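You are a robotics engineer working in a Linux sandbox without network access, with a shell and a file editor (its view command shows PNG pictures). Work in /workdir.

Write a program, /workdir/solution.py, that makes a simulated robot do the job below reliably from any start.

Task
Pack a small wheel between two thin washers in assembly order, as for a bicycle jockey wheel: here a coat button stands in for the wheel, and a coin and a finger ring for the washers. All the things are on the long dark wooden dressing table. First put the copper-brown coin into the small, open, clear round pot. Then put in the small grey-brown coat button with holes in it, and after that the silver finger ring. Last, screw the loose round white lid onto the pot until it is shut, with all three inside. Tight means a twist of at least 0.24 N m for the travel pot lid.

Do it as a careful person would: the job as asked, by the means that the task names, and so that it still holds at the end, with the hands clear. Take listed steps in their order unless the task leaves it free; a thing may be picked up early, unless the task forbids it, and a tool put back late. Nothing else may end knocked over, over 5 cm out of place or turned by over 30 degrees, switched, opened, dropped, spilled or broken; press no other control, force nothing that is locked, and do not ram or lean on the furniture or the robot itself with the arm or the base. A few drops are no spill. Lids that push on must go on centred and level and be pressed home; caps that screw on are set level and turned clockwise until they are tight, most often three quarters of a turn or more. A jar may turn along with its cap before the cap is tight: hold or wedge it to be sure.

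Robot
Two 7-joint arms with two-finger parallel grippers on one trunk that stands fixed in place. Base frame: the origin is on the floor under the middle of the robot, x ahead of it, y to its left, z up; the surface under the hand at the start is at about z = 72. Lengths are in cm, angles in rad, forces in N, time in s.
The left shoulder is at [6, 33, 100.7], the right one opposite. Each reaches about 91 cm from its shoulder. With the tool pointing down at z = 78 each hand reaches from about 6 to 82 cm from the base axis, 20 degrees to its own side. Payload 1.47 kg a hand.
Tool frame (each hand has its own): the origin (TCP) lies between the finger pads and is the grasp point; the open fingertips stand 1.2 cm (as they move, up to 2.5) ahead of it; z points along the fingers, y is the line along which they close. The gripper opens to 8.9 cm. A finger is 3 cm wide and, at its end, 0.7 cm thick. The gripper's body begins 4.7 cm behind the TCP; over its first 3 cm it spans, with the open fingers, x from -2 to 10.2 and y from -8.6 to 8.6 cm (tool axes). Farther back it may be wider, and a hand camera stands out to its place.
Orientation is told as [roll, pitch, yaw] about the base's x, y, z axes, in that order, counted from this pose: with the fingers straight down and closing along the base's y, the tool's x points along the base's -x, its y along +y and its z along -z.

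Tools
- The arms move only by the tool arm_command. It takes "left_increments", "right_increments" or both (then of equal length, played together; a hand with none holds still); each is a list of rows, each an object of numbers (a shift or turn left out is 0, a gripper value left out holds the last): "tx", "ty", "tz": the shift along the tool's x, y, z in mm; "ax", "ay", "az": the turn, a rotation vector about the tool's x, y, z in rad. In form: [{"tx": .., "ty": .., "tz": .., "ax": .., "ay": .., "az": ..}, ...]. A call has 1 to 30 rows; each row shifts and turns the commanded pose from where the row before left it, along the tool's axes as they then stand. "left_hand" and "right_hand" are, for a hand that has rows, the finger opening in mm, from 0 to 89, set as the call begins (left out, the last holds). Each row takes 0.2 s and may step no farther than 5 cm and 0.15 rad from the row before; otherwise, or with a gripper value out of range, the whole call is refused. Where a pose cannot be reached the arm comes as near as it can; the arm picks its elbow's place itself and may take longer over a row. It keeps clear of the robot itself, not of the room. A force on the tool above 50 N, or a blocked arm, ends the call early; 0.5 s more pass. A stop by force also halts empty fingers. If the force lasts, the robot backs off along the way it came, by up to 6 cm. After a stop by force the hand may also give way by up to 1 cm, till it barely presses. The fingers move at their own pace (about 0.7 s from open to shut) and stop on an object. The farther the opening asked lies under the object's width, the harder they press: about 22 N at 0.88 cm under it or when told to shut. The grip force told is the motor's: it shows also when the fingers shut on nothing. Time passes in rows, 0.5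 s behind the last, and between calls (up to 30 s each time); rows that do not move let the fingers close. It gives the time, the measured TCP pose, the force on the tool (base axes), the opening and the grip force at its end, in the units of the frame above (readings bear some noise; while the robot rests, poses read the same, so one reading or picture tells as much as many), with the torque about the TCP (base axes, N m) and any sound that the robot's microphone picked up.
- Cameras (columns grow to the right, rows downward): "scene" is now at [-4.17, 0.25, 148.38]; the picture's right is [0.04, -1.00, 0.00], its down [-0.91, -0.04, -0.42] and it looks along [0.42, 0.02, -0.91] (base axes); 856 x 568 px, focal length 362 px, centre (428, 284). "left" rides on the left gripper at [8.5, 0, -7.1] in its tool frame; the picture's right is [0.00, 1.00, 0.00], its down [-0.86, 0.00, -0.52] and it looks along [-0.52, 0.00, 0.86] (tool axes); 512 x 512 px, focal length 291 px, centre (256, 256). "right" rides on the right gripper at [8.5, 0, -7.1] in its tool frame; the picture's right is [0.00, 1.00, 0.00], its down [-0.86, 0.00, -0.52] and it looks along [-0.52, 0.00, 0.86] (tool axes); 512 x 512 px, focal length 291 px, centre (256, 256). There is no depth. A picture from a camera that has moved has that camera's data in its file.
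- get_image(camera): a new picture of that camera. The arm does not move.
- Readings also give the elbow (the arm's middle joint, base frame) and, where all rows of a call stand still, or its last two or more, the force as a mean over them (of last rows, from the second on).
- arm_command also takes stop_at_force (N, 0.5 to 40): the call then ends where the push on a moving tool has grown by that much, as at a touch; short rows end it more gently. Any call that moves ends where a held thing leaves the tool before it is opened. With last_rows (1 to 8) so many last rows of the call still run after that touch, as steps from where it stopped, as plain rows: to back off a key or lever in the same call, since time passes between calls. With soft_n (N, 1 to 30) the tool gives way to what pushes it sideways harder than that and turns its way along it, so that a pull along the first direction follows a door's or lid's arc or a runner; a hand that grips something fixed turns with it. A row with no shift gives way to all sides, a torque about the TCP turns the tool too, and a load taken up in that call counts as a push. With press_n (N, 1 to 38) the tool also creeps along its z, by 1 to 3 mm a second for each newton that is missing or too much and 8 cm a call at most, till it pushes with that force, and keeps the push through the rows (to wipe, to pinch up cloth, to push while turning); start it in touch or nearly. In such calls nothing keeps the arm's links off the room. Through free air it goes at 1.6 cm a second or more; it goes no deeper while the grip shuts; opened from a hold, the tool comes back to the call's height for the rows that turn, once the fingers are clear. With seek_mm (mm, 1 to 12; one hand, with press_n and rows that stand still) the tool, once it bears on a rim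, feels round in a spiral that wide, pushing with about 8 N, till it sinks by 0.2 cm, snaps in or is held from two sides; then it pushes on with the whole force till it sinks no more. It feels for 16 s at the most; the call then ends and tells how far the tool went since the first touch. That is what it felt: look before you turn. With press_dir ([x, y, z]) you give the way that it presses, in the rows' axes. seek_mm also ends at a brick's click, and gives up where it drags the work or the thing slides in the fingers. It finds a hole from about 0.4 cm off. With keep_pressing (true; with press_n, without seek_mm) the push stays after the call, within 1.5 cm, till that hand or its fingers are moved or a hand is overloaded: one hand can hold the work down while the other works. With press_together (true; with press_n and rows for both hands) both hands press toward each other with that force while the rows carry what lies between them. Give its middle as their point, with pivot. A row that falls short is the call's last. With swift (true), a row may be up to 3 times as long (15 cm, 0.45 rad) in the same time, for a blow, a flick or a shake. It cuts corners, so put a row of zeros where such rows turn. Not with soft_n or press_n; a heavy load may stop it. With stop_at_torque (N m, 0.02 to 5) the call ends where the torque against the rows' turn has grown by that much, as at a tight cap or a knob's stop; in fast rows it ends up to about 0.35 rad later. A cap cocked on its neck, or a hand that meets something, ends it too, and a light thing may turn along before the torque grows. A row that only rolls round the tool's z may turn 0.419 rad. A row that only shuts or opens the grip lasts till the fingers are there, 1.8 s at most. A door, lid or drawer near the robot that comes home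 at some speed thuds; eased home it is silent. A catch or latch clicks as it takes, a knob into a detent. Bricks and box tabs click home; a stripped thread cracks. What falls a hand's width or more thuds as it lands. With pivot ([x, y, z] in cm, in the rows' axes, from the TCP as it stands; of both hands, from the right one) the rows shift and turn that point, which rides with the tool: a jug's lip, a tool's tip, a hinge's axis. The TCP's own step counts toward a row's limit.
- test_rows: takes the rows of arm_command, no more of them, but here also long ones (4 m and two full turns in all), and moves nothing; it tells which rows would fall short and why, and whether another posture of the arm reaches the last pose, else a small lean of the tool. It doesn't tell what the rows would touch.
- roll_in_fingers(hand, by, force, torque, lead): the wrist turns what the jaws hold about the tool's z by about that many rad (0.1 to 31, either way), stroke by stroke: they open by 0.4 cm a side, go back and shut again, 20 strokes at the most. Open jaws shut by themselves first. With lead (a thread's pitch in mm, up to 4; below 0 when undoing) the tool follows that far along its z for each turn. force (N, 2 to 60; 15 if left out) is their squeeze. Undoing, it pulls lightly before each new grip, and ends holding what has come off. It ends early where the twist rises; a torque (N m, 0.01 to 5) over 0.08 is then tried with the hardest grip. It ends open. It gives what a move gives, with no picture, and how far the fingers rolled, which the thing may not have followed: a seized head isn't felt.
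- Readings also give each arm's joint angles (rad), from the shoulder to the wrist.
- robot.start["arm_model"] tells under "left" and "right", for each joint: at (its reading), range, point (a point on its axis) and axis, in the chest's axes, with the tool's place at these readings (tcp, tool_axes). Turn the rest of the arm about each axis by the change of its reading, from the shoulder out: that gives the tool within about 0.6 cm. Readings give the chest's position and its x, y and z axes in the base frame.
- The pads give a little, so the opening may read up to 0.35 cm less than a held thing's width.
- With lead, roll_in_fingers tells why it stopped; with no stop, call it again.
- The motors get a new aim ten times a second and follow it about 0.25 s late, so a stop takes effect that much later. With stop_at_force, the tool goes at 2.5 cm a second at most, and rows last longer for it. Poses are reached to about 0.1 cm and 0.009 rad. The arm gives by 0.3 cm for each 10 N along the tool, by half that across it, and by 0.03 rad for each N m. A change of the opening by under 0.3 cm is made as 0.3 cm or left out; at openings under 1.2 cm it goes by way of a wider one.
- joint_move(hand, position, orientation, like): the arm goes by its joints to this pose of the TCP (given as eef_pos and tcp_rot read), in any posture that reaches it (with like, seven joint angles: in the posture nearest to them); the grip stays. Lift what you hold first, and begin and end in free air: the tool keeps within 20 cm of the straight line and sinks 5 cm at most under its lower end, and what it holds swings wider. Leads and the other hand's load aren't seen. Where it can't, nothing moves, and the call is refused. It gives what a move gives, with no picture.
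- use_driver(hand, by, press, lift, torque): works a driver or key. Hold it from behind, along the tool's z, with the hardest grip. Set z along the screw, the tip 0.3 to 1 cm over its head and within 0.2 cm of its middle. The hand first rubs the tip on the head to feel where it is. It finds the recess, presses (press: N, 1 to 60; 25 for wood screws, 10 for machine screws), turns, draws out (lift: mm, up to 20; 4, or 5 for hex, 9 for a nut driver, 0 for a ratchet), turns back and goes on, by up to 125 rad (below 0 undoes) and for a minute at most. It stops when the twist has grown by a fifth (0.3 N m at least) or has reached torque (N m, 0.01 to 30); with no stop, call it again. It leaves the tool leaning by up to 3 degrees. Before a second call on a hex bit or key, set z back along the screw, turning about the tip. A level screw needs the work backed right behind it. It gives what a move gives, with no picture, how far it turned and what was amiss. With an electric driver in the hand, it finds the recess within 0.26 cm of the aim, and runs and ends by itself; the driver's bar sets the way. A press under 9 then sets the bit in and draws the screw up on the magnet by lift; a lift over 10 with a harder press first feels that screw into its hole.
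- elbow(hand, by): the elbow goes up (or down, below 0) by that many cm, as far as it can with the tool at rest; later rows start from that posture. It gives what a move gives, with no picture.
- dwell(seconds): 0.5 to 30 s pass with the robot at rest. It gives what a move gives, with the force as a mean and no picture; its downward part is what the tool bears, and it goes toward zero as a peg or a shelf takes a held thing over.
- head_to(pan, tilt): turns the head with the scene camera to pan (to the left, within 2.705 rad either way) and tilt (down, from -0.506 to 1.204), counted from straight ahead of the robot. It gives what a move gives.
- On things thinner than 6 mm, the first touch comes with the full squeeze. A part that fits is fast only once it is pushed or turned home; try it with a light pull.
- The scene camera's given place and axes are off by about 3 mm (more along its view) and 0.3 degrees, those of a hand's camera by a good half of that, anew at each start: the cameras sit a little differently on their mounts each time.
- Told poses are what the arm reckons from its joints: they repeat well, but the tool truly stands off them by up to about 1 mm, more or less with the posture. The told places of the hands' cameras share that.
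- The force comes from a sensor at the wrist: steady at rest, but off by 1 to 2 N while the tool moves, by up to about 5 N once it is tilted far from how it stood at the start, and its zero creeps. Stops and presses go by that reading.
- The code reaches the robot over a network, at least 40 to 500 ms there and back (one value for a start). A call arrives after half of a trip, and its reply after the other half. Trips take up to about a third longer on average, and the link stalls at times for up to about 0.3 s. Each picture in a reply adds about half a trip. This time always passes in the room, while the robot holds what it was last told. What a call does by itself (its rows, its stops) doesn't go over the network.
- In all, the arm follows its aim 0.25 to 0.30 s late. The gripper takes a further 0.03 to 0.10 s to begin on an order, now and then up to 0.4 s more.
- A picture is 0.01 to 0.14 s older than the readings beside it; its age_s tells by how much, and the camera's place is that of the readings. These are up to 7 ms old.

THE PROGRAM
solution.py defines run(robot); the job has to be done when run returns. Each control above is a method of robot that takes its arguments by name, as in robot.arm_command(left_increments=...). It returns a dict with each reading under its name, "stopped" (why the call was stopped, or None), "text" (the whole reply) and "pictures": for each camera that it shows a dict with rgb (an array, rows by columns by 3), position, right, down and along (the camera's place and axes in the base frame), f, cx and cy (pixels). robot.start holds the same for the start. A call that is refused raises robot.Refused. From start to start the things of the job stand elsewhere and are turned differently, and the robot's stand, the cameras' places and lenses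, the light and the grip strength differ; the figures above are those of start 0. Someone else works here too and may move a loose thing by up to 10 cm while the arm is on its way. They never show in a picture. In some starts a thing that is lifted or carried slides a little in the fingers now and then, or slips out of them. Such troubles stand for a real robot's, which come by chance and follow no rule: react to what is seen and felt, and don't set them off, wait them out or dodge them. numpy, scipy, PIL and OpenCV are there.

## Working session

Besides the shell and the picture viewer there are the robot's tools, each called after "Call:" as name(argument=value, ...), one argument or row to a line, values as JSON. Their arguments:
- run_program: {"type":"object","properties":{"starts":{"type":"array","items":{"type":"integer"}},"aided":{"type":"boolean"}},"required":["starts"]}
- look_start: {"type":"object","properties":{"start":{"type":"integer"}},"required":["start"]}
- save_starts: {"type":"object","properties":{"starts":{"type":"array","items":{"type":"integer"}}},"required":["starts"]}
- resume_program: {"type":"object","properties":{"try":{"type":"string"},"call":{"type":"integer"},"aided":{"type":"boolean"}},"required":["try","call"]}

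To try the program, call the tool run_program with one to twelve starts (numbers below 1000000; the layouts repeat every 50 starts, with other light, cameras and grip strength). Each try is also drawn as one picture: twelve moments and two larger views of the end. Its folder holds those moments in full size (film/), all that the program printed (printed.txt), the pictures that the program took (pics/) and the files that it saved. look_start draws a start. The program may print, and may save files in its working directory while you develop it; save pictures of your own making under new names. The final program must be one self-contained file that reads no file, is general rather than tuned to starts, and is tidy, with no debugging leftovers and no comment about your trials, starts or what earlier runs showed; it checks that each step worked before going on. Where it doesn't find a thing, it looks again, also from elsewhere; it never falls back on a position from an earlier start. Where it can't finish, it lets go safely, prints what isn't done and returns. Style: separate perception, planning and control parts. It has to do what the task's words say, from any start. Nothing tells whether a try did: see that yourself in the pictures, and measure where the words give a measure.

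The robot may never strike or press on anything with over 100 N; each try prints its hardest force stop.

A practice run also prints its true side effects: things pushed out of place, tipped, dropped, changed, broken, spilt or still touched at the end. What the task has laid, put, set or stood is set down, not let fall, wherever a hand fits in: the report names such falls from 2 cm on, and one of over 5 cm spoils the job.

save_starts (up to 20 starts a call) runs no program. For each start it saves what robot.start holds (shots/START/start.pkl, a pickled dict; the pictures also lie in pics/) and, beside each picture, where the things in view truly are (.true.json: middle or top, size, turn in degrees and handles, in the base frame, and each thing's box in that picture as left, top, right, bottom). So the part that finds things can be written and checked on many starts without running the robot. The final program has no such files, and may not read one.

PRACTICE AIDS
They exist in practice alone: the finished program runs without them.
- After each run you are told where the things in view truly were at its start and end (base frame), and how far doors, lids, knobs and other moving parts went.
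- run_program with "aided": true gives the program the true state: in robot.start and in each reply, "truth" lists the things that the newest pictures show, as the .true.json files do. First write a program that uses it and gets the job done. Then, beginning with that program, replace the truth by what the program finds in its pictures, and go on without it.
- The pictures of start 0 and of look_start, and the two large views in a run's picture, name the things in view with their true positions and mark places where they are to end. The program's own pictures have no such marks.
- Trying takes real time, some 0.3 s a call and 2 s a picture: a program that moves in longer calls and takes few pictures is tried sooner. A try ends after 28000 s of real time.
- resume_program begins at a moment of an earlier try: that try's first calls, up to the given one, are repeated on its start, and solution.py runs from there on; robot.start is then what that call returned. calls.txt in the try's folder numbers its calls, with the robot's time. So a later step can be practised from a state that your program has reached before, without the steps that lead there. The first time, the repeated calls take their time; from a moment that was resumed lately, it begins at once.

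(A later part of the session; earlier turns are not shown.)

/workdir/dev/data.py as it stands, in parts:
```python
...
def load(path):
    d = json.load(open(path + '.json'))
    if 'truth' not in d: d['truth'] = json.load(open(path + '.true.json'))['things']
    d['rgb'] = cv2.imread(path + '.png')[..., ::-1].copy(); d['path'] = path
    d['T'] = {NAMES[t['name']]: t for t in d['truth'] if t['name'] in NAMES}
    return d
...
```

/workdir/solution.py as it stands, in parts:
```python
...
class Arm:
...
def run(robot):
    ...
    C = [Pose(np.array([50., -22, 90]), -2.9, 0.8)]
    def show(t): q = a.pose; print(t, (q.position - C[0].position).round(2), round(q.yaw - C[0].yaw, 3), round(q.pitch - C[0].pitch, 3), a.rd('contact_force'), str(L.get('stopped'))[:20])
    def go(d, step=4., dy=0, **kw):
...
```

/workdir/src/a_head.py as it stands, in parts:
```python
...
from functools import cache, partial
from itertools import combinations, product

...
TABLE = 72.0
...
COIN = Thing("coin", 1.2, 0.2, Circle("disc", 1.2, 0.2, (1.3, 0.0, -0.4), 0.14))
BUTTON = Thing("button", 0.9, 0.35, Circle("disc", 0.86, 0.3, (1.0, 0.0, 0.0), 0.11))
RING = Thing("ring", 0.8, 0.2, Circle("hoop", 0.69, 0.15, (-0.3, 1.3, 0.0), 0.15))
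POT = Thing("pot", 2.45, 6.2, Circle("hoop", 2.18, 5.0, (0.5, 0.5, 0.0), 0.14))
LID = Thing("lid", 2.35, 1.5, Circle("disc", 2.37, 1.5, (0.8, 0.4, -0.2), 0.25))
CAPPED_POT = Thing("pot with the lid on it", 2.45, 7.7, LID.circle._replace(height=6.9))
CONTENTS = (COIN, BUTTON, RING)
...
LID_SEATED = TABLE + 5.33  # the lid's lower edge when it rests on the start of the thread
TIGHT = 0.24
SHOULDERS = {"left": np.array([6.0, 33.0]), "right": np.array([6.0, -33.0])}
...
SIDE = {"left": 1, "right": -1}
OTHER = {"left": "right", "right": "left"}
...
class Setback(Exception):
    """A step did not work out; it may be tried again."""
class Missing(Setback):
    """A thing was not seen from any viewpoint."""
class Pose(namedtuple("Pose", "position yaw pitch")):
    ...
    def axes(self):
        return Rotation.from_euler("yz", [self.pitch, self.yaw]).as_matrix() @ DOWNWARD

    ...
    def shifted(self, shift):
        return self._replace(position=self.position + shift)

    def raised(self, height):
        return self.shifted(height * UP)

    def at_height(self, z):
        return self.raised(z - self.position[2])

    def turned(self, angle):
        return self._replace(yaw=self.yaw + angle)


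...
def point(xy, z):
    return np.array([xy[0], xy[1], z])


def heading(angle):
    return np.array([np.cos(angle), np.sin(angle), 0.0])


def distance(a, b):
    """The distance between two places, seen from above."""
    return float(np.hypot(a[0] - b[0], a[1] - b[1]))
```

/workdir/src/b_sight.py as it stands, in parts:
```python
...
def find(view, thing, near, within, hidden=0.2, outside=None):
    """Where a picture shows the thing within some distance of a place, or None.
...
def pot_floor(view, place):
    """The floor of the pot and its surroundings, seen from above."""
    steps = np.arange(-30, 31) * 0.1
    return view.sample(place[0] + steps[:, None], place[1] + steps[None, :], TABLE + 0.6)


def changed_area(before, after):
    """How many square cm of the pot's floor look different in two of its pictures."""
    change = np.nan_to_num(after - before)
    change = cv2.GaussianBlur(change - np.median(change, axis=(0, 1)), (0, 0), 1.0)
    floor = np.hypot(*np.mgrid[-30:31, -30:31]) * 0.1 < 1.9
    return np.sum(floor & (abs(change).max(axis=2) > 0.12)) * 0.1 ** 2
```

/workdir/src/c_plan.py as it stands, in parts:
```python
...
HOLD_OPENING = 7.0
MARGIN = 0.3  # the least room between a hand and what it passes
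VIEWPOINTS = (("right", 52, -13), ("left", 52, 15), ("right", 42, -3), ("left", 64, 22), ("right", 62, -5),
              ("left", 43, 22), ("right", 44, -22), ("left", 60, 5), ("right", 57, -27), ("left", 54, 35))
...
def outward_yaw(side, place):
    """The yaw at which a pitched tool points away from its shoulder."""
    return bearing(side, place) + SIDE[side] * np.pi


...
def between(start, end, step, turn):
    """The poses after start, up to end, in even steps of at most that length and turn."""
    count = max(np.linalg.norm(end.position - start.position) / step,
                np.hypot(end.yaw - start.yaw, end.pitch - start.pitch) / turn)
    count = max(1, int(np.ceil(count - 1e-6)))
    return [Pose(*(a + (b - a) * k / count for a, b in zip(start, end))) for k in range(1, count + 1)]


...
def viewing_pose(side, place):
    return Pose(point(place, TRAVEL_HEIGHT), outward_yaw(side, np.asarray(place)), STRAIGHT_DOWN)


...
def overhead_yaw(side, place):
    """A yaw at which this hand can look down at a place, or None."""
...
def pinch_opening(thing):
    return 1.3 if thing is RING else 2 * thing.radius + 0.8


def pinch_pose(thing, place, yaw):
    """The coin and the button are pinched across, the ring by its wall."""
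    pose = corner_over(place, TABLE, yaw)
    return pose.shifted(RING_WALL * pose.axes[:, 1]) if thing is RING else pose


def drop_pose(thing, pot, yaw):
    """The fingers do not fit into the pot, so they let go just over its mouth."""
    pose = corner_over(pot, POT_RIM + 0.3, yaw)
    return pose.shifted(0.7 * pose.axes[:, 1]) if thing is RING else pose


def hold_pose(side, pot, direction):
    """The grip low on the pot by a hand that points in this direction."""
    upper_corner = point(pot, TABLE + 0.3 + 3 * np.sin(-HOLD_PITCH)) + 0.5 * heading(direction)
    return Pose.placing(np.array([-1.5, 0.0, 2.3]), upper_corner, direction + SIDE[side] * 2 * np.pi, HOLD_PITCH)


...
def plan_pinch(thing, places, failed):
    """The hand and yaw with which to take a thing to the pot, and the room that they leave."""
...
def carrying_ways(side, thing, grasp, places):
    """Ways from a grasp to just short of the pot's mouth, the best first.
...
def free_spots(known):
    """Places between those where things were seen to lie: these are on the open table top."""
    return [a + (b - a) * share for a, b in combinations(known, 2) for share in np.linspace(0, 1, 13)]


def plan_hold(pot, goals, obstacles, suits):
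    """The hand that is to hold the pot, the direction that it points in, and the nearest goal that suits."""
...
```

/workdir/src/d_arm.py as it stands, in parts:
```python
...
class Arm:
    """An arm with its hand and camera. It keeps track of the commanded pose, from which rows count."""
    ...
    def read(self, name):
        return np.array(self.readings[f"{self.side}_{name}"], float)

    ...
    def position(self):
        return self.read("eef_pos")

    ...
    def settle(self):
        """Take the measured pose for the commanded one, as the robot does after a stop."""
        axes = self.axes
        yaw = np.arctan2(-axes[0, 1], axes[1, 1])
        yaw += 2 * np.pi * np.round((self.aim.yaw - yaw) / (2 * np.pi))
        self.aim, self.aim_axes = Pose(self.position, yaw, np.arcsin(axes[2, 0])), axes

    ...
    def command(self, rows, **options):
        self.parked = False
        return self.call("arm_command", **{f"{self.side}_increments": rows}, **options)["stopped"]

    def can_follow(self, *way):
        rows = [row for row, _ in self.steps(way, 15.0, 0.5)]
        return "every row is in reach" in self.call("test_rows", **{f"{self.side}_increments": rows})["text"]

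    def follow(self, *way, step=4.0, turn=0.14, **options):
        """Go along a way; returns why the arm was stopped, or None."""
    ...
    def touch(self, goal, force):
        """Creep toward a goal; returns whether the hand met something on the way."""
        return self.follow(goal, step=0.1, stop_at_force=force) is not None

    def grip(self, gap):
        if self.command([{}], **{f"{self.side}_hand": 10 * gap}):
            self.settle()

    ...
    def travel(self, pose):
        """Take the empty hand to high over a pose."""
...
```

```bash
cd /workdir && cat > src/e_job.py <<'EOF'


# ======================================================================================
# Control: the job
# ======================================================================================

ATTEMPTS = 8
HOVER = 7.0  # the last look at a thing is taken this far above the grip
STROKE = 0.6  # a wider stroke would bring the turning fingers against the holding ones

Delivery = namedtuple("Delivery", "side floor released")


class Job:
    def __init__(self, robot):
        readings = dict(robot.start)
        self.arms = {side: Arm(robot, side, readings) for side in SIDE}
        self.viewpoints = cycle(VIEWPOINTS)
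        self.loose = [POT, LID, *CONTENTS]  # what has not gone into the pot
        self.places = {}  # where these are known to stand on the table
        self.first_places = {}
        self.rests = {}  # for a hand that carries a thing, the pose at which it can set it down
        self.tried_pinches = []
        self.delivery = None  # the thing under way: by which hand, the pot's floor before, whether let go over it
        self.holder = None  # the arm that has hold of the pot
        self.home = None  # where the pot stood before it was first held
        self.capped = False
        self.turned = 0.0

    def run(self):
        steps = [(f"put the {thing.name} into the pot", partial(self.pack, thing)) for thing in CONTENTS]
        steps.append(("screw the lid on tight", self.close_pot))
        self.attempt("look over the table", self.take_stock)
        while steps and self.attempt(*steps[0]):
            del steps[0]
        last_steps = [("leave the pot in its place", self.return_pot), ("take the hands clear", self.park)]
        steps += [step for step in last_steps if not self.attempt(*step)]
        print("Not done: " + "; ".join(name for name, _ in steps) if steps else "The job is done.")

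    def attempt(self, name, step):
        """Try a step until it works, letting go of everything after each setback."""
        searches = 0
        for _ in range(ATTEMPTS):
            try:
                step()
                return True
            except Setback as setback:
                print(f"Setback in the step '{name}': {setback}")
                self.withdraw()
                searches += isinstance(setback, Missing)
                if searches == 2:
                    break
        return False

    # ---------------------------------------------------------------- keeping the hands out of the way

    def call_on(self, side):
        self.arms[OTHER[side]].park()
        return self.arms[side]

    def park(self):
        for arm in self.arms.values():
            arm.park()

    def withdraw(self):
        """Set down whatever is held and raise the hands, the one at the pot last."""
        for arm in sorted(self.arms.values(), key=lambda arm: arm is self.holder):
            for step in (partial(self.set_down, arm), arm.rise):
                try:
                    step()
                except Setback as setback:
                    print(f"Setback in letting go: {setback}")
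        self.holder = None

    def set_down(self, arm):
        rest = self.rests.pop(arm.side, None)
        if arm.holding and rest is not None:
            height = rest.position[2] + POT.height + 1.0
            arm.move(arm.aim.at_height(height), rest.at_height(height), step=2.0)
            if not arm.follow(rest.raised(1.0), step=0.5, stop_at_force=5):
                arm.touch(rest.raised(-0.8), 2)
        elif arm.holding and arm is self.holder:
            arm.touch(arm.aim.raised(-1.0), 2)
        if arm.holding:
            arm.grip(HOLD_OPENING if arm is self.holder else arm.gap + 1.0)

    # ---------------------------------------------------------------- looking

    def sight(self, view, thing):
        """Where a view shows a thing: where it was, moved from there or, if its place is unknown, anywhere."""
        if thing in self.places:
            regions = [(self.places[thing], 2.0, 0.35), (self.places[thing], 11.0, 0.2)]
        else:
            regions = [(view.origin, 0.8 * (view.origin[2] - TABLE), 0.2)]
        looks = (POT, CAPPED_POT) if thing is POT and LID not in self.places else (thing,)
        for region, look in product(regions, looks):
            place = find(view, look, *region, outside=None if thing is POT else self.places.get(POT))
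            if place is not None and min(distance(place, shoulder) for shoulder in SHOULDERS.values()) < 80:
                if thing is POT:
                    self.capped = look is CAPPED_POT
                return place
        return None

    def observe(self, arm):
        """Take a picture and note the things in it; returns it, and how far each of them has moved."""
        view, moves = arm.look(), {}
        for thing in self.loose:
            place = self.sight(view, thing)
            if place is not None:
                moves[thing] = distance(place, self.places.get(thing, place))
                self.places[thing] = place
                self.first_places.setdefault(thing, place)
        return view, moves

    def survey(self, enough):
        """Look from one viewpoint after another until enough is known; returns whether it is."""
        for side, x, y in islice(self.viewpoints, len(VIEWPOINTS)):
            if enough():
                return True
            arm = self.call_on(side)
            arm.travel(viewing_pose(side, (x, y)))
            arm.grip(5.0)
            self.observe(arm)
        return enough()

    def take_stock(self):
        self.park()
        self.survey(lambda: len(self.places) == len(self.loose))

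    def require(self, *things):
        for thing in things:
            if not self.survey(lambda: thing in self.places):
                raise Missing(f"the {thing.name} is nowhere to be seen")

    def line_up(self, arm, thing, pose_at, gap, slack=1.5):
        """Bring a hand over a thing, looking from high up and from near by.

        pose_at gives the wanted pose for a place of the thing. Returns that pose and the last view.
        """
        arm.travel(pose_at(self.places[thing]))
        arm.grip(gap)
        for near in (False, True):
            if near:
                arm.move(pose_at(self.places[thing]).raised(HOVER))
            view, moves = self.observe(arm)
            if thing not in moves:
                del self.places[thing]
                raise Setback(f"the {thing.name} is not seen where it was")
            for seen, move in moves.items():
                if move > (slack if seen is thing else 1.5):
                    raise Setback(f"the {seen.name} is {move:.1f} cm from where it was")
        return pose_at(self.places[thing]), view

    def inspect_pot(self, side):
        """Look straight down into the pot, with this hand if it reaches; returns a picture of its floor."""
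        for hand in (side, OTHER[side]):
            yaw = overhead_yaw(hand, self.places[POT])
            if yaw is not None:
                _, view = self.line_up(self.call_on(hand), POT, partial(corner_over, z=TABLE + 2.5, yaw=yaw), 5.0)
                return pot_floor(view, self.places[POT])
        raise Setback("the pot is out of reach")

    # ---------------------------------------------------------------- filling the pot

    def pack(self, thing):
        if self.delivery is None or not self.has_arrived(thing):
            self.deliver(thing)
            if not self.has_arrived(thing):
                raise Setback(f"the {thing.name} has missed the pot")
        self.loose.remove(thing)
        self.delivery, self.tried_pinches = None, []
        print(f"The {thing.name} is in the pot.")

    def has_arrived(self, thing):
        """Whether the thing under way is in the pot, and not back on the table."""
        self.require(POT)
        side, floor, released = self.delivery
        shows = changed_area(floor, self.inspect_pot(side)) > 0.2
        if not (released and shows):
            self.survey(lambda: thing in self.places)
        if thing in self.places:
            self.delivery = None
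            return False
        if not (released or shows):
            raise Missing(f"the {thing.name} is neither in the pot nor on the table")
        return True

    def deliver(self, thing):
        self.require(POT, thing)
        side, yaw, room = plan_pinch(thing, self.places, self.tried_pinches)
        if room < MARGIN and distance(self.places[thing], self.places[POT]) < 7:
            self.hold_pot(lambda holder, direction, goal: distance(goal, self.places[thing]) > 8)
            self.withdraw()
            side, yaw, room = plan_pinch(thing, self.places, self.tried_pinches)
        floor = self.inspect_pot(side)
        arm = self.call_on(side)
        grasp, _ = self.line_up(arm, thing, partial(pinch_pose, thing, yaw=yaw), 5.0)
        self.tried_pinches.append((side, yaw))
        way = next((way for way in carrying_ways(side, thing, grasp, self.places) if arm.can_follow(grasp, *way)), None)
        if way is None:
            raise Setback(f"the {side} arm has no way from the {thing.name} to the pot")

        self.pinch(arm, thing, grasp)
        del self.places[thing]
        self.delivery = Delivery(side, floor, released=False)
        arm.move(*way, step=2.0)
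        self.drop_in(arm, thing)
        self.delivery = self.delivery._replace(released=True)

    def pinch(self, arm, thing, grasp):
        arm.grip(pinch_opening(thing))
        arm.move(grasp.raised(0.5), step=0.5, stop_at_force=5)
        if not arm.touch(grasp.raised(-0.5), 2) or arm.position[2] > grasp.position[2] + 0.15:
            raise Setback(f"the fingers did not get down to the table beside the {thing.name}")
        arm.move(arm.aim.raised(-0.12))
        arm.grip(0.0)
        if not arm.holding:
            raise Setback(f"the fingers have missed the {thing.name}")
        self.rests[arm.side] = grasp

    def drop_in(self, arm, thing):
        pot = self.sight(arm.look(), POT)
        if pot is None:
            arm.move(arm.aim.raised(8.0), step=2.0)
            pot = self.sight(arm.look(), POT)
        if pot is None:
            del self.places[POT]
            raise Setback("the pot is not seen where it was")
        self.places[POT] = pot
        drop = drop_pose(thing, pot, arm.aim.yaw)
        arm.move(drop.raised(0.5), step=2.0)
        arm.move(drop, step=0.5, stop_at_force=4)
        if not arm.holding:
            raise Setback(f"the {thing.name} has slipped from the fingers")
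        del self.rests[arm.side]
        arm.grip(pinch_opening(thing))

    # ---------------------------------------------------------------- holding the pot

    def grip_round(self, arm, thing):
        arm.grip(0.0)
        if abs(arm.gap - 2 * thing.radius) > 0.35:
            raise Setback(f"the fingers do not have the {thing.name} between them")

    def hold_pot(self, suits):
        """Take hold of the pot and bring it to the nearest place that suits; returns the hand's direction."""
        pot = self.places[POT]
        goals = [pot] + free_spots([*self.first_places.values(), pot if self.home is None else self.home])
        obstacles = {thing: place for thing, place in self.places.items() if thing is not POT}
        side, direction, goal = plan_hold(pot, goals, obstacles, suits)
        self.inspect_pot(side)
        if self.home is None:
            self.home = self.places[POT]

        arm, hold = self.call_on(side), hold_pose(side, self.places[POT], direction)
        arm.travel(hold)
        arm.grip(HOLD_OPENING)
        arm.move(hold.raised(8.0))
        arm.move(hold, step=0.5, stop_at_force=5)
        self.holder = arm
        self.grip_round(arm, POT)
        if goal is not pot:
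            self.carry_pot(goal)
        return direction

    def carry_pot(self, goal):
        arm = self.holder
        end = arm.aim.shifted(point(goal - self.places.pop(POT), 0.0))
        arm.move(arm.aim.raised(0.6), end.raised(0.6), step=1.5)
        arm.touch(end.raised(-0.3), 2)
        arm.grip(5.6)  # lets the pot stand up straight, should it have slid in the fingers
        arm.move(end)
        self.grip_round(arm, POT)
        self.places[POT] = goal

    def return_pot(self):
        if self.home is None:
            return
        self.require(POT)
        if self.holder is not None and distance(self.places[POT], self.home) > 0.7:
            self.carry_pot(self.home)
        elif distance(self.places[POT], self.home) > 2.5:
            self.hold_pot(lambda holder, direction, goal: distance(goal, self.home) < 1.0)
        self.withdraw()
        self.inspect_pot("left")
        if distance(self.places[POT], self.home) > 2.5:
            raise Setback("the pot is not back in its place")

    # ---------------------------------------------------------------- the lid

    def close_pot(self):
        self.require(POT)
        if not self.survey(lambda: LID in self.places or self.capped) or LID not in self.first_places:
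            raise Missing("the lid is nowhere to be seen")
        lid = self.places.get(LID, self.first_places[LID])
        direction = self.hold_pot(partial(suits_lid_work, lid))
        arm = self.arms[OTHER[self.holder.side]]
        on_pot = partial(lid_pose, arm.side, lower_edge=LID_SEATED, direction=direction)
        on_table = partial(lid_pose, arm.side, lower_edge=TABLE, direction=direction)
        if self.capped:
            held = self.places[POT]
            self.take_lid_off(arm, self.line_up(arm, POT, on_pot, 6.2)[0], on_table(lid))
            self.places.update({POT: held, LID: lid})

        seat, _ = self.line_up(arm, POT, on_pot, 6.2, slack=0.6)
        grasp, _ = self.line_up(arm, LID, on_table, 6.2)
        arm.move(grasp, step=0.5, stop_at_force=5)
        self.grip_round(arm, LID)
        del self.places[LID]
        self.rests[arm.side] = grasp
        self.seat_lid(arm, seat, direction)
        self.run_lid_down(arm, seat)
        twist = self.tighten_lid(arm, seat)
        print(f"The lid is on: it went round by {np.degrees(self.turned):.0f} degrees and took {twist:.2f} N m.")
        arm.grip(5.7)
        arm.park()

    def seat_lid(self, arm, seat, direction):
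        """Carry the lid low to the pot, lift it over the rim and set it on the start of the thread."""
        start, over = arm.aim.raised(0.8), seat.raised(1.8)
        beside = over.shifted(6.0 * heading(direction))
        arm.move(start, beside.at_height(start.position[2]), beside, over, step=2.0)
        if not (arm.touch(seat.raised(-0.6), 3) and arm.holding):
            raise Setback("the lid has not come down on the pot")
        if arm.position[2] > seat.position[2] + 0.35:
            arm.command([{}, {}], press_n=10, seek_mm=4)
            arm.settle()
        if arm.position[2] > seat.position[2] + 0.35 or not arm.holding:
            raise Setback("the lid does not go down over the pot's neck")
        del self.rests[arm.side]
        self.capped, self.turned = True, 0.0
        arm.grip(5.4)
        arm.settle()

    def regrip_lid(self, arm, pose):
        if arm.holding:
            arm.grip(5.4)
        arm.move(pose, step=0.5)
        self.grip_round(arm, LID)

    def run_lid_down(self, arm, seat):
        """Turn the lid clockwise, stroke by stroke and with a light push, until it meets resistance."""
        start, end = seat.turned(STROKE / 2).raised(-0.1), seat.turned(-STROKE / 2).raised(-0.23)
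        while self.turned < 4 * np.pi:
            self.regrip_lid(arm, start)
            stopped = arm.follow(start.raised(-0.1), end, turn=0.06, stop_at_torque=0.15)
            self.turned += start.yaw - arm.aim.yaw
            if stopped and self.turned < np.pi:
                raise Setback("the lid jams before it is down")
            if stopped:
                return
        raise Setback("the lid's thread does not catch")

    def tighten_lid(self, arm, seat):
        """Turn on in small steps until the wrist feels the twist well over the tight one; returns that twist."""
        start, end = seat.turned(STROKE / 2).raised(-0.15), seat.turned(-STROKE / 2).raised(-0.25)
        peak = 0.0
        for _ in range(4):
            self.regrip_lid(arm, start)
            force, moment = arm.read("contact_force"), arm.read("moment")
            for pose in between(start.raised(-0.1), end, 1.0, 0.04):
                arm.move(pose)
                if distance(arm.read("contact_force"), force) > 7:
                    break  # a push from the side would falsify the twist
                peak = max(peak, arm.read("moment")[2] - moment[2])
                if peak > 1.6 * TIGHT:
                    return peak
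        if peak < 1.15 * TIGHT:
            raise Setback(f"the lid takes a twist of only {peak:.2f} N m")
        return peak

    def take_lid_off(self, arm, seat, rest):
        """Undo a lid that did not go on well, or that has fallen onto the pot, and lay it on the table."""
        arm.move(seat.raised(0.3), step=0.5, stop_at_force=5)
        while self.turned > 0:
            self.regrip_lid(arm, seat.turned(-STROKE / 2))
            arm.move(seat.turned(STROKE / 2), turn=0.06)
            self.turned -= 0.8 * STROKE
        self.regrip_lid(arm, seat.raised(0.3))
        self.rests[arm.side] = rest
        self.capped = False
        self.set_down(arm)


def run(robot):
    Job(robot).run()
EOF
sed -i 's/from itertools import combinations, product/from itertools import combinations, cycle, islice, product/' src/a_head.py
cat > dev/log.py <<'EOF'


import json, warnings
warnings.simplefilter('ignore')
_N = {'coin': 'coin', 'coat button': 'button', 'finger ring': 'ring', 'travel pot': 'pot', 'travel pot lid': 'lid'}
_T = {}; _n = [0]; _log = open('log.txt', 'w')
def _w(*a): print(*a, file=_log, flush=True)
_call = Arm.call
def _logged(self, control, **kw):
    rep = _call(self, control, **kw)
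    for t in rep.get('truth') or []:
        if t['name'] in _N:
            k = _N[t['name']]
            if k in _T and distance(_T[k]['centre'], t['centre']) > 0.5: _w('   TRUTH', k, _T[k]['centre'], '->', t['centre'], 'tilt', t['tilt'])
            _T[k] = t
    rows = kw.get(self.side + '_increments') or []
    extra = {k: v for k, v in kw.items() if not k.endswith('increments') and k not in ('position', 'orientation', 'like', 'hand', 'camera')}
    f = sys._getframe(1); names = []
    while f:
        if isinstance(f.f_locals.get('self'), Job) and f.f_code.co_name not in ('run', 'attempt'): names.append(f.f_code.co_name)
        f = f.f_back
    _w(f"{self.readings['time']:.0f} {'<'.join(names[:2])} {self.side[0]} {control[:9]} {len(rows) or ''} {extra or ''} {self.position.round(2).tolist()} g{self.gap} F{self.read('contact_force').tolist()} M{self.read('moment')[2]} {str(rep.get('stopped') or '')[:75]}", rep['text'][:150] if control == 'test_rows' else '')
    if control == 'get_image':
        p = rep['pictures'][self.side]; nm = f"v{_n[0]:02d}_{'-'.join(n for n in names if n != 'observe')[:26]}"; _n[0] += 1; _w('   PIC', nm)
        cv2.imwrite(nm + '.png', p['rgb'][..., ::-1])
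        d = {k: np.array(v).tolist() for k, v in p.items() if k != 'rgb'}
        d.update(truth=[t for t in rep.get('truth') or [] if t['name'] in _N], tcp=self.position.tolist(), axes=self.axes.tolist(), gap=self.gap, side=self.side)
        json.dump(d, open(nm + '.json', 'w'))
    return rep
Arm.call = _logged
import sys
_sight = Job.sight
def _sight2(self, view, thing):
    p = _sight(self, view, thing)
    if p is not None: _w('     saw', thing.name, p.round(2).tolist(), (p - _T[thing.name]['centre'][:2]).round(2).tolist() if thing.name in _T else '', 'CAPPED' if self.capped and thing is POT else '')
    return p
Job.sight = _sight2
def _wrap(name, show):
    f = globals()[name]
    def g(*a, **k):
        r = f(*a, **k); _w('   ', name.upper(), show(r)); return r
    globals()[name] = g
_wrap('changed_area', lambda r: round(r, 2)); _wrap('plan_pinch', lambda r: r); _wrap('plan_hold', lambda r: r); _wrap('camera_correction', lambda r: r)
_pinch = Job.pinch
def _pinch2(self, arm, thing, grasp):
    _w('    GRASP', grasp.position.round(2).tolist(), round(grasp.yaw - outward_yaw(arm.side, grasp.position), 2), arm.read('joint angles').tolist()); return _pinch(self, arm, thing, grasp)
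Job.pinch = _pinch2
_print = print
def print(*a, **k):
    _print(*a, **k)
    if 'file' not in k: _print('PRINT', *a, file=_log, flush=True)
EOF
cat > build.sh <<'EOF'
#!/bin/sh
# ./build.sh [extra dev files]: solution.py = src/*.py (+ dev shims such as dev/log.py)
cd /workdir && cat src/a_head.py src/b_sight.py src/c_plan.py src/d_arm.py src/e_job.py "$@" > solution.py
EOF
chmod +x build.sh; ./build.sh; python3 -c "import solution" && python3 -m pyflakes solution.py 2>&1 | head
cat > dev/plan_test.py <<'EOF'
import sys,json,os,time; sys.path.insert(0,'.')
from solution import *
N={'coin':COIN,'coat button':BUTTON,'finger ring':RING,'travel pot':POT,'travel pot lid':LID}
for s in range(40):
    P={}
    for c in ('scene','left','right'):
        for t in json.load(open(f'shots/{s}/pics/000_{c}.true.json'))['things']:
            if t['name'] in N: P[N[t['name']]]=np.array(t['centre'][:2])
    P.setdefault(LID,np.array([65.,-8])); first=dict(P); o=[]; t0=time.time()
    for th in CONTENTS:
        side,yaw,room=plan_pinch(th,P,[]); g=pinch_pose(th,P[th],yaw); W=carrying_ways(side,th,g,P); w=W[0]
        o.append(f"{side[0]} sw{yaw-outward_yaw(side,P[th]):+.1f} room{min(room,9):.1f} lift{w[0].position[2]-g.position[2]:.1f} dsw{w[1].yaw-outward_yaw(side,P[POT]):+.1f}"); del P[th]
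    side,d,goal=plan_hold(P[POT],[P[POT]]+free_spots(first.values()),{LID:P[LID]},partial(suits_lid_work,P[LID]))
    print(s,P[POT].round(),' | '.join(o),'|',side[0],round(d,2),goal.round(),round(distance(goal,P[POT])),round(time.time()-t0,1))
EOF
python3 dev/plan_test.py
```

```text
python3.13: No module named pyflakes
0 [40. -5.] l sw+0.0 room9.0 lift0.8 dsw-0.6 | r sw+0.6 room1.1 lift0.8 dsw+1.2 | r sw+0.0 room8.6 lift0.8 dsw+0.8 | l -1.37 [41. -3.] 2 0.1
1 [62.  0.] l sw+0.0 room9.0 lift0.8 dsw-0.4 | r sw+0.4 room0.8 lift0.8 dsw+0.6 | r sw+0.0 room7.1 lift0.8 dsw+0.4 | l -1.33 [62.  0.] 0 0.1
2 [55.  6.] l sw+0.0 room2.4 lift0.8 dsw-0.4 | l sw+0.0 room4.8 lift0.8 dsw+1.0 | r sw+0.0 room7.8 lift0.8 dsw+0.4 | l -1.3 [55.  6.] 0 0.1
3 [65. 10.] l sw+0.0 room9.0 lift0.8 dsw-0.2 | l sw+0.0 room1.9 lift0.8 dsw+0.8 | l sw+0.0 room6.0 lift0.8 dsw+0.8 | l -1.22 [62.  5.] 6 0.1
4 [60. 10.] l sw+0.0 room9.0 lift0.8 dsw-0.2 | l sw+0.0 room2.0 lift0.8 dsw+0.8 | l sw+0.0 room7.5 lift0.8 dsw+0.8 | l -1.21 [59.  9.] 1 0.1
5 [48.  0.] l sw+0.0 room6.1 lift0.8 dsw-0.8 | r sw+0.0 room2.5 lift0.8 dsw+0.8 | r sw+0.0 room7.1 lift0.8 dsw+0.6 | l -1.46 [48.  0.] 0 0.1
6 [53.  0.] l sw+0.0 room9.0 lift0.8 dsw-0.4 | r sw+0.0 room1.8 lift0.8 dsw+0.6 | r sw+0.0 room9.0 lift0.8 dsw+0.4 | l -1.41 [53.  0.] 0 0.1
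7 [54. 28.] l sw+0.4 room2.0 lift0.8 dsw+1.0 | l sw+0.0 room4.8 lift0.8 dsw+0.8 | l sw+0.0 room6.0 lift0.8 dsw+0.8 | l -1.03 [53. 15.] 13 0.1
8 [ 45. -11.] l sw+0.0 room9.0 lift0.8 dsw-0.6 | l sw-1.2 room1.5 lift0.8 dsw-1.4 | r sw+0.0 room3.8 lift0.8 dsw+1.0 | l -1.37 [46. -7.] 4 0.1
9 [53.  5.] l sw+0.0 room7.6 lift0.8 dsw-0.6 | l sw+0.0 room2.7 lift0.8 dsw+1.0 | r sw+0.0 room7.7 lift0.8 dsw+0.4 | l -1.34 [53.  5.] 0 0.1
10 [ 44. -12.] l sw+0.0 room9.0 lift0.8 dsw-0.4 | l sw-0.8 room1.1 lift0.8 dsw-1.0 | r sw+0.0 room5.7 lift0.8 dsw+0.8 | r 1.02 [ 45. -15.] 3 0.1
11 [60. 11.] l sw+0.0 room9.0 lift0.8 dsw+0.0 | l sw+0.0 room6.1 lift0.8 dsw+0.6 | l sw+0.0 room7.1 lift0.8 dsw+0.8 | l -1.21 [59.  8.] 3 0.1
12 [66. 12.] l sw+0.0 room7.8 lift0.8 dsw-0.2 | l sw+0.0 room3.0 lift0.8 dsw+0.8 | l sw+0.0 room6.3 lift0.8 dsw+0.8 | l -1.2 [62.  5.] 8 0.1
13 [67. 13.] l sw+0.0 room6.0 lift0.8 dsw-0.2 | l sw+0.0 room4.0 lift0.8 dsw+0.8 | l sw+0.0 room6.8 lift0.8 dsw+0.8 | l -1.18 [62.  6.] 10 0.1
14 [57. 12.] l sw+0.0 room5.7 lift0.8 dsw-0.2 | l sw+0.0 room4.4 lift0.8 dsw+0.8 | l sw+0.0 room5.9 lift0.8 dsw+0.8 | l -1.2 [56. 11.] 2 0.1
15 [51. 20.] l sw+0.6 room1.8 lift0.8 dsw+1.0 | l sw+0.0 room2.3 lift0.8 dsw+1.0 | r sw+0.0 room7.8 lift0.8 dsw+0.4 | l -1.11 [51. 17.] 2 0.1
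16 [56. 32.] l sw+0.0 room2.6 lift0.8 dsw+0.8 | l sw+0.0 room3.3 lift0.8 dsw+0.8 | l sw+0.0 room6.6 lift0.8 dsw+0.8 | l -0.99 [52. 15.] 18 0.2
17 [ 45. -18.] r sw+0.0 room9.0 lift0.8 dsw-1.0 | r sw-0.6 room1.9 lift0.8 dsw-1.0 | r sw+0.2 room1.5 lift0.8 dsw+1.0 | r 1.17 [ 45. -18.] 0 0.1
18 [47.  1.] l sw+0.0 room9.0 lift0.8 dsw-0.6 | r sw+0.0 room2.1 lift0.8 dsw+0.8 | r sw+0.0 room9.0 lift0.8 dsw+0.6 | l -1.45 [47.  1.] 0 0.1
19 [ 48. -11.] l sw+0.0 room9.0 lift0.8 dsw-0.4 | l sw+0.0 room2.5 lift0.8 dsw-0.8 | r sw+0.2 room1.5 lift0.8 dsw+1.0 | r 1.03 [ 48. -11.] 0 0.1
20 [52. 21.] l sw+0.6 room1.4 lift0.8 dsw+1.0 | l sw+0.0 room6.1 lift0.8 dsw+0.8 | l sw+0.0 room7.2 lift0.8 dsw+0.8 | l -1.1 [52. 17.] 4 0.2
21 [70. 27.] l sw+0.0 room6.2 lift0.8 dsw+0.2 | l sw+0.0 room2.4 lift0.8 dsw+0.6 | l sw+0.0 room6.1 lift0.8 dsw+0.6 | l -1.04 [59. 10.] 20 0.1
22 [63. 15.] l sw+0.0 room5.3 lift0.8 dsw+0.4 | l sw+0.0 room5.4 lift0.8 dsw+0.8 | l sw+0.0 room4.5 lift0.8 dsw+0.8 | l -1.17 [59.  9.] 7 0.1
23 [57. 10.] l sw+0.0 room4.5 lift0.8 dsw+0.0 | l sw+0.0 room3.1 lift0.8 dsw+0.8 | r sw+0.0 room4.9 lift0.8 dsw+0.2 | l -1.23 [57. 10.] 0 0.1
24 [48.  4.] l sw+0.0 room2.3 lift0.8 dsw-1.0 | r sw+0.0 room3.1 lift0.8 dsw+0.6 | r sw+0.0 room6.0 lift0.8 dsw+0.6 | l -1.4 [48.  4.] 0 0.1
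25 [47. 13.] l sw-1.2 room0.4 lift0.8 dsw-0.8 | l sw+0.0 room1.7 lift0.8 dsw+1.0 | r sw+0.0 room7.7 lift0.8 dsw+0.4 | l -1.25 [47. 13.] 0 0.1
26 [57.  1.] l sw+0.0 room9.0 lift0.8 dsw-0.4 | r sw+0.0 room2.0 lift0.8 dsw+0.4 | r sw+0.0 room7.7 lift0.8 dsw+0.4 | l -1.36 [57.  1.] 0 0.1
27 [53. 25.] l sw+0.0 room2.9 lift0.8 dsw+0.8 | l sw+0.0 room3.3 lift0.8 dsw+0.8 | l sw+0.0 room5.9 lift0.8 dsw+0.8 | l -1.04 [48. 20.] 7 0.1
28 [68. 24.] l sw+0.0 room7.4 lift0.8 dsw+0.0 | l sw+0.0 room2.0 lift0.8 dsw+0.8 | l sw+0.0 room6.3 lift0.8 dsw+0.6 | l -1.06 [56. 12.] 16 0.1
29 [ 57. -12.] l sw+0.0 room9.0 lift0.8 dsw-0.4 | r sw-0.2 room2.1 lift0.8 dsw-1.0 | r sw+0.0 room2.0 lift0.8 dsw+0.8 | l -1.24 [54. -5.] 8 0.1
30 [63. 17.] l sw+0.0 room7.3 lift0.8 dsw-0.2 | l sw+0.0 room5.8 lift0.8 dsw+0.6 | l sw+0.0 room6.9 lift0.8 dsw+0.8 | l -1.15 [58. 10.] 8 0.1
31 [57. 21.] l sw+0.2 room1.7 lift0.8 dsw+1.0 | l sw+0.0 room5.9 lift0.8 dsw+0.8 | l sw+0.0 room4.2 lift0.8 dsw+0.8 | l -1.09 [54. 15.] 7 0.1
32 [66. 23.] l sw+0.0 room3.7 lift0.8 dsw+0.2 | l sw+0.0 room5.6 lift0.8 dsw+0.8 | l sw+0.0 room7.2 lift0.8 dsw+0.8 | l -1.07 [56. 12.] 14 0.1
33 [66. 15.] l sw+0.0 room8.3 lift0.8 dsw+0.2 | l sw+0.0 room2.6 lift0.8 dsw+0.8 | l sw+0.0 room5.1 lift0.8 dsw+0.8 | l -1.13 [55. 14.] 10 0.1
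34 [59. 26.] l sw+0.0 room2.9 lift0.8 dsw+0.8 | l sw+0.0 room4.3 lift0.8 dsw+0.8 | l sw+0.0 room6.0 lift0.8 dsw+0.8 | l -1.05 [53. 14.] 14 0.1
35 [73. 23.] l sw+0.0 room9.0 lift0.8 dsw+0.0 | l sw+0.0 room6.3 lift0.8 dsw+0.6 | l sw+0.0 room7.8 lift0.8 dsw+0.6 | l -1.06 [57. 12.] 20 0.1
36 [70. 10.] l sw+0.0 room9.0 lift0.8 dsw-0.2 | l sw+0.0 room4.6 lift0.8 dsw+0.6 | l sw+0.0 room6.1 lift0.8 dsw+0.8 | l -1.2 [62.  6.] 10 0.1
37 [46. 16.] l sw-0.4 room1.6 lift0.8 dsw-1.0 | l sw+0.0 room2.3 lift0.8 dsw+1.0 | r sw+0.0 room9.0 lift0.8 dsw+0.4 | l -1.2 [46. 16.] 0 0.1
38 [46. 11.] l sw+0.0 room5.0 lift0.8 dsw-0.8 | r sw+0.0 room2.3 lift0.8 dsw+0.8 | r sw+0.0 room9.0 lift0.8 dsw+0.4 | l -1.29 [46. 11.] 0 0.1
39 [ 51. -10.] l sw+0.0 room9.0 lift0.8 dsw-0.6 | l sw-0.2 room1.5 lift0.8 dsw-1.0 | r sw+0.2 room2.2 lift0.8 dsw+1.0 | l -1.28 [52. -5.] 5 0.1
```

```bash
cd /workdir && ls && wc -l src/*.py && cat src/a_head.py src/b_sight.py
```

```text
build.sh
dev
mos.py
pics
runs
shots
solution.py
src
start0
tab.py
viz.py
   98 src/a_head.py
  153 src/b_sight.py
  203 src/c_plan.py
  127 src/d_arm.py
  386 src/e_job.py
  967 total
"""Put a coin, a button and a ring into a small pot, in that order, and screw its lid on tight.

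Lengths are in cm, angles in rad, forces in N and torques in N m, all in the robot's base frame.
"""
from collections import namedtuple
from functools import cache, partial
from itertools import combinations, cycle, islice, product

import cv2
import numpy as np
from scipy import ndimage
from scipy.spatial.transform import Rotation

# ======================================================================================
# The things and the robot
# ======================================================================================

TABLE = 72.0
UP = np.array([0.0, 0.0, 1.0])

# From above each thing shows as a circle, filled ("disc") or not ("hoop"), at some height over its
# foot. In a mix of log red, green and blue it is brighter than the table by contrast or more.
Circle = namedtuple("Circle", "shape radius height mix contrast")
Thing = namedtuple("Thing", "name radius height circle")
COIN = Thing("coin", 1.2, 0.2, Circle("disc", 1.2, 0.2, (1.3, 0.0, -0.4), 0.14))
BUTTON = Thing("button", 0.9, 0.35, Circle("disc", 0.86, 0.3, (1.0, 0.0, 0.0), 0.11))
RING = Thing("ring", 0.8, 0.2, Circle("hoop", 0.69, 0.15, (-0.3, 1.3, 0.0), 0.15))
POT = Thing("pot", 2.45, 6.2, Circle("hoop", 2.18, 5.0, (0.5, 0.5, 0.0), 0.14))
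LID = Thing("lid", 2.35, 1.5, Circle("disc", 2.37, 1.5, (0.8, 0.4, -0.2), 0.25))
CAPPED_POT = Thing("pot with the lid on it", 2.45, 7.7, LID.circle._replace(height=6.9))
CONTENTS = (COIN, BUTTON, RING)
THINGS = CONTENTS + (POT, LID)

POT_RIM = TABLE + POT.height
LID_SEATED = TABLE + 5.33  # the lid's lower edge when it rests on the start of the thread
TIGHT = 0.24

SHOULDERS = {"left": np.array([6.0, 33.0]), "right": np.array([6.0, -33.0])}
SHOULDER_HEIGHT = 100.7
SIDE = {"left": 1, "right": -1}
OTHER = {"left": "right", "right": "left"}
DOWNWARD = np.diag([-1.0, 1.0, -1.0])  # the tool's axes at orientation 0
FINGER_CORNER = np.array([-1.5, 0.0, 2.5])  # tool frame; the corner away from the camera


class Setback(Exception):
    """A step did not work out; it may be tried again."""


class Missing(Setback):
    """A thing was not seen from any viewpoint."""


class Pose(namedtuple("Pose", "position yaw pitch")):
    """A tool pose. The yaw is not wrapped, so it also tells which way the wrist is wound.

    At pitch 0 the fingers point straight down; a positive pitch raises the hand's camera.
    """

    @property
    def axes(self):
        return Rotation.from_euler("yz", [self.pitch, self.yaw]).as_matrix() @ DOWNWARD

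    @classmethod
    def placing(cls, tool_point, place, yaw, pitch):
        """The pose that puts a point of the tool at a place."""
        return cls(place - cls(None, yaw, pitch).axes @ tool_point, yaw, pitch)

    def shifted(self, shift):
        return self._replace(position=self.position + shift)

    def raised(self, height):
        return self.shifted(height * UP)

    def at_height(self, z):
        return self.raised(z - self.position[2])

    def turned(self, angle):
        return self._replace(yaw=self.yaw + angle)


def fingertips(gap):
    """How far the fingertips stand ahead of the TCP at an opening."""
    return np.interp(gap, (0.0, 2.4, 4.7, 6.0, 8.9), (2.43, 2.52, 2.33, 2.08, 1.21))


def point(xy, z):
    return np.array([xy[0], xy[1], z])


def heading(angle):
    return np.array([np.cos(angle), np.sin(angle), 0.0])


def distance(a, b):
    """The distance between two places, seen from above."""
    return float(np.hypot(a[0] - b[0], a[1] - b[1]))


# ======================================================================================
# Perception
# ======================================================================================

class View:
    """A picture and the place it was taken from."""

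    def __init__(self, picture, correction=(0.0, 0.0, 0.0)):
        self.origin = np.array(picture["position"], float) + correction
        self.axes = np.array([picture["right"], picture["down"], picture["along"]], float)
        self.focal = picture["f"]
        self.centre = np.array([picture["cx"], picture["cy"]]) - 0.5
        self.image = np.log(np.asarray(picture["rgb"], np.float32) + 20)

    def sample(self, x, y, z):
        """The log colours at a grid of points; NaN outside the picture."""
        offsets = np.stack(np.broadcast_arrays(x, y, z), -1) - self.origin
        seen = offsets @ self.axes.T
        pixels = self.centre + self.focal * seen[..., :2] / np.maximum(seen[..., 2:], 1e-3)
        pixels = np.clip(pixels, -9, 9999).astype(np.float32)
        return cv2.remap(self.image, pixels, None, cv2.INTER_LINEAR, borderValue=(np.nan,) * 3)

    def polar(self, place, z, radii, spokes=48):
        """The log colours along spokes round a place, as [spoke, radius, colour]."""
        angles = np.arange(spokes)[:, None] * 2 * np.pi / spokes
        return self.sample(place[0] + radii * np.cos(angles), place[1] + radii * np.sin(angles), z)


def rim_contrast(circle, brightness_at):
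    """How well a spoke fits the circle, given its brightness as a function of the radius."""
    r, step = circle.radius, 0.17 + 0.07 * circle.radius
    if circle.shape == "disc":
        inside = np.maximum(brightness_at(r - step), brightness_at(r - 0.55 * step))
        return inside - np.maximum(brightness_at(r + step), brightness_at(r + 2 * step))
    inside = np.minimum(brightness_at(r - 1.3 * step), brightness_at(r / 2))
    return brightness_at(r) - np.maximum(inside, brightness_at(r + 1.3 * step))


def circle_candidates(view, circle, z, near, within, hidden):
    """The places where such a circle may lie; a share of it may be hidden."""
    cell = min(circle.radius / 9, 0.15)
    border = int((1.2 * circle.radius + 0.5) / cell)
    steps = np.arange(-int(within / cell) - border, int(within / cell) + border + 1) * cell
    top = view.sample(near[0] + steps[:, None], near[1] + steps[None, :], z) @ np.float32(circle.mix)
    top = cv2.GaussianBlur(top, (3, 3), 0.7)
    size = len(steps) - 2 * border

    def spoke(angle):
        def brightness_at(radius):
            i, j = border + np.rint(radius / cell * heading(angle)[:2]).astype(int)
            return top[i:i + size, j:j + size]
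        return np.nan_to_num(rim_contrast(circle, brightness_at), nan=0.0)

    spokes = np.array([spoke(angle) for angle in np.arange(16) * np.pi / 8])
    score = np.partition(spokes, int(16 * hidden), axis=0)[int(16 * hidden)]
    peaks = np.argwhere((score > circle.contrast / 2) & (score == ndimage.maximum_filter(score, 9)))
    peaks = sorted(peaks, key=lambda peak: -score[tuple(peak)])[:40]
    return [np.asarray(near[:2]) + steps[border + peak] for peak in peaks]


def fit_circle(view, circle, z, place):
    """Fit a circle to the rim as each spoke shows it: its middle, radius and share of the spokes."""
    step = 0.02
    radii = circle.radius + np.arange(-30, 31) * step
    for _ in range(3):
        spokes = view.polar(place, z, radii) @ circle.mix
        if circle.shape == "disc":
            response = -ndimage.gaussian_filter1d(np.exp(spokes), 0.07 / step, order=1, mode="nearest")
        else:
            response = -ndimage.gaussian_filter1d(np.exp(spokes), (0.06 + 0.04 * circle.radius) / step, order=2,
                                                  mode="nearest")
        response = np.nan_to_num(response, nan=0.0) * np.exp(-0.5 * ((radii - circle.radius) / 0.4) ** 2)
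        rim = radii[response.argmax(1)]
        clear = response.max(1) > 0.25 * np.quantile(response.max(1), 0.75)
        if clear.sum() < 12:
            return None
        angles = np.arange(len(rim)) * 2 * np.pi / len(rim)
        model = np.stack([np.cos(angles), np.sin(angles), np.ones_like(angles)], 1)
        fit = np.array([0.0, 0.0, np.median(rim[clear])])
        for tolerance in (0.2, 0.1, 0.06, 0.06):
            weight = clear / (1 + ((rim - model @ fit) / tolerance) ** 2)
            fit = np.linalg.lstsq(model * weight[:, None], rim * weight, rcond=None)[0]
        place = place + fit[:2]
    return place, fit[2], np.mean(clear & (abs(rim - model @ fit) < 0.1))


def looks_right(view, thing, z, place):
    """Whether plain table top lies round a circle, and its face is filled or not as it should be."""
    circle = thing.circle
    around = view.polar(place, z, circle.radius + np.linspace(0.5, 1.6, 8)).reshape(-1, 3)
    around = around[~np.isnan(around[:, 0])]
    table = np.median(around, axis=0)
    plain = np.median(abs(around - table).max(axis=1)) < 0.16 + 0.07 * circle.radius
    face = np.nanmedian(view.polar(place, z, circle.radius * np.linspace(0.2, 0.6, 5)), axis=(0, 1)) - table
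    filled = face @ circle.mix > 0.8 * circle.contrast
    too_blue = face[2] - face[0] > (0.33 if thing is not BUTTON else 0.05)
    return plain and not too_blue and filled == (circle.shape == "disc")


def find(view, thing, near, within, hidden=0.2, outside=None):
    """Where a picture shows the thing within some distance of a place, or None.

    A share of its rim may be hidden. With outside, the pot's place, what lies in the pot is ignored.
    """
    circle, z = thing.circle, TABLE + thing.circle.height
    best, best_quality = None, 0.0
    for candidate in circle_candidates(view, circle, z, near, within, hidden):
        if outside is not None and distance(candidate, outside) < POT.radius:
            continue
        fit = fit_circle(view, circle, z, candidate)
        if fit is None:
            continue
        place, radius, share = fit
        spokes = rim_contrast(circle, lambda r: view.polar(place, z, np.array([r]))[:, 0] @ circle.mix)
        contrast = np.quantile(np.nan_to_num(spokes), hidden)
        fits = abs(radius - circle.radius) < 0.12 and share > 0.97 - hidden and contrast > circle.contrast
        if fits and share * contrast > best_quality and (thing is POT or looks_right(view, thing, z, place)):
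            best, best_quality = place, share * contrast
    return best


def camera_correction(view, position, axes, gap):
    """The shift of a hand's camera, in tool axes, that shows its fingertips where they are, or None."""
    steps = np.arange(-60, 41) * 0.02
    errors = []
    for side in (-1, 1):
        outward, ahead = np.array([0.0, side, 0.0]), np.array([0.0, 0.0, 1.0])
        corner = np.array([1.5, side * (gap / 2 + 0.77), fingertips(gap) - 0.14])
        face = position + (corner + steps[:, None, None] * outward + steps[None, :, None] * ahead) @ axes.T
        red = np.exp(np.nan_to_num(view.sample(*np.moveaxis(face, -1, 0))[..., 0]))
        red = np.minimum(red, 1.2 * np.quantile(red, 0.6))
        flank = cv2.blur(ndimage.gaussian_filter(red, 2.5, order=(1, 0)), (30, 1), anchor=(29, 0))
        end = cv2.blur(ndimage.gaussian_filter(red, 2.5, order=(0, 1)), (1, 16), anchor=(0, 15))
        response = (np.maximum(flank, 0) ** 2 * np.maximum(end, 0))[20:, 20:]
        i, j = 20 + np.array(np.unravel_index(response.argmax(), response.shape))
        errors.append(steps[i] * outward + steps[j] * ahead)
    agree = np.all(abs(errors[1] - errors[0]) < (1.0, 0.4, 0.15))
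    return -np.mean(errors, axis=0) if agree else None


def pot_floor(view, place):
    """The floor of the pot and its surroundings, seen from above."""
    steps = np.arange(-30, 31) * 0.1
    return view.sample(place[0] + steps[:, None], place[1] + steps[None, :], TABLE + 0.6)


def changed_area(before, after):
    """How many square cm of the pot's floor look different in two of its pictures."""
    change = np.nan_to_num(after - before)
    change = cv2.GaussianBlur(change - np.median(change, axis=(0, 1)), (0, 0), 1.0)
    floor = np.hypot(*np.mgrid[-30:31, -30:31]) * 0.1 < 1.9
    return np.sum(floor & (abs(change).max(axis=2) > 0.12)) * 0.1 ** 2
```

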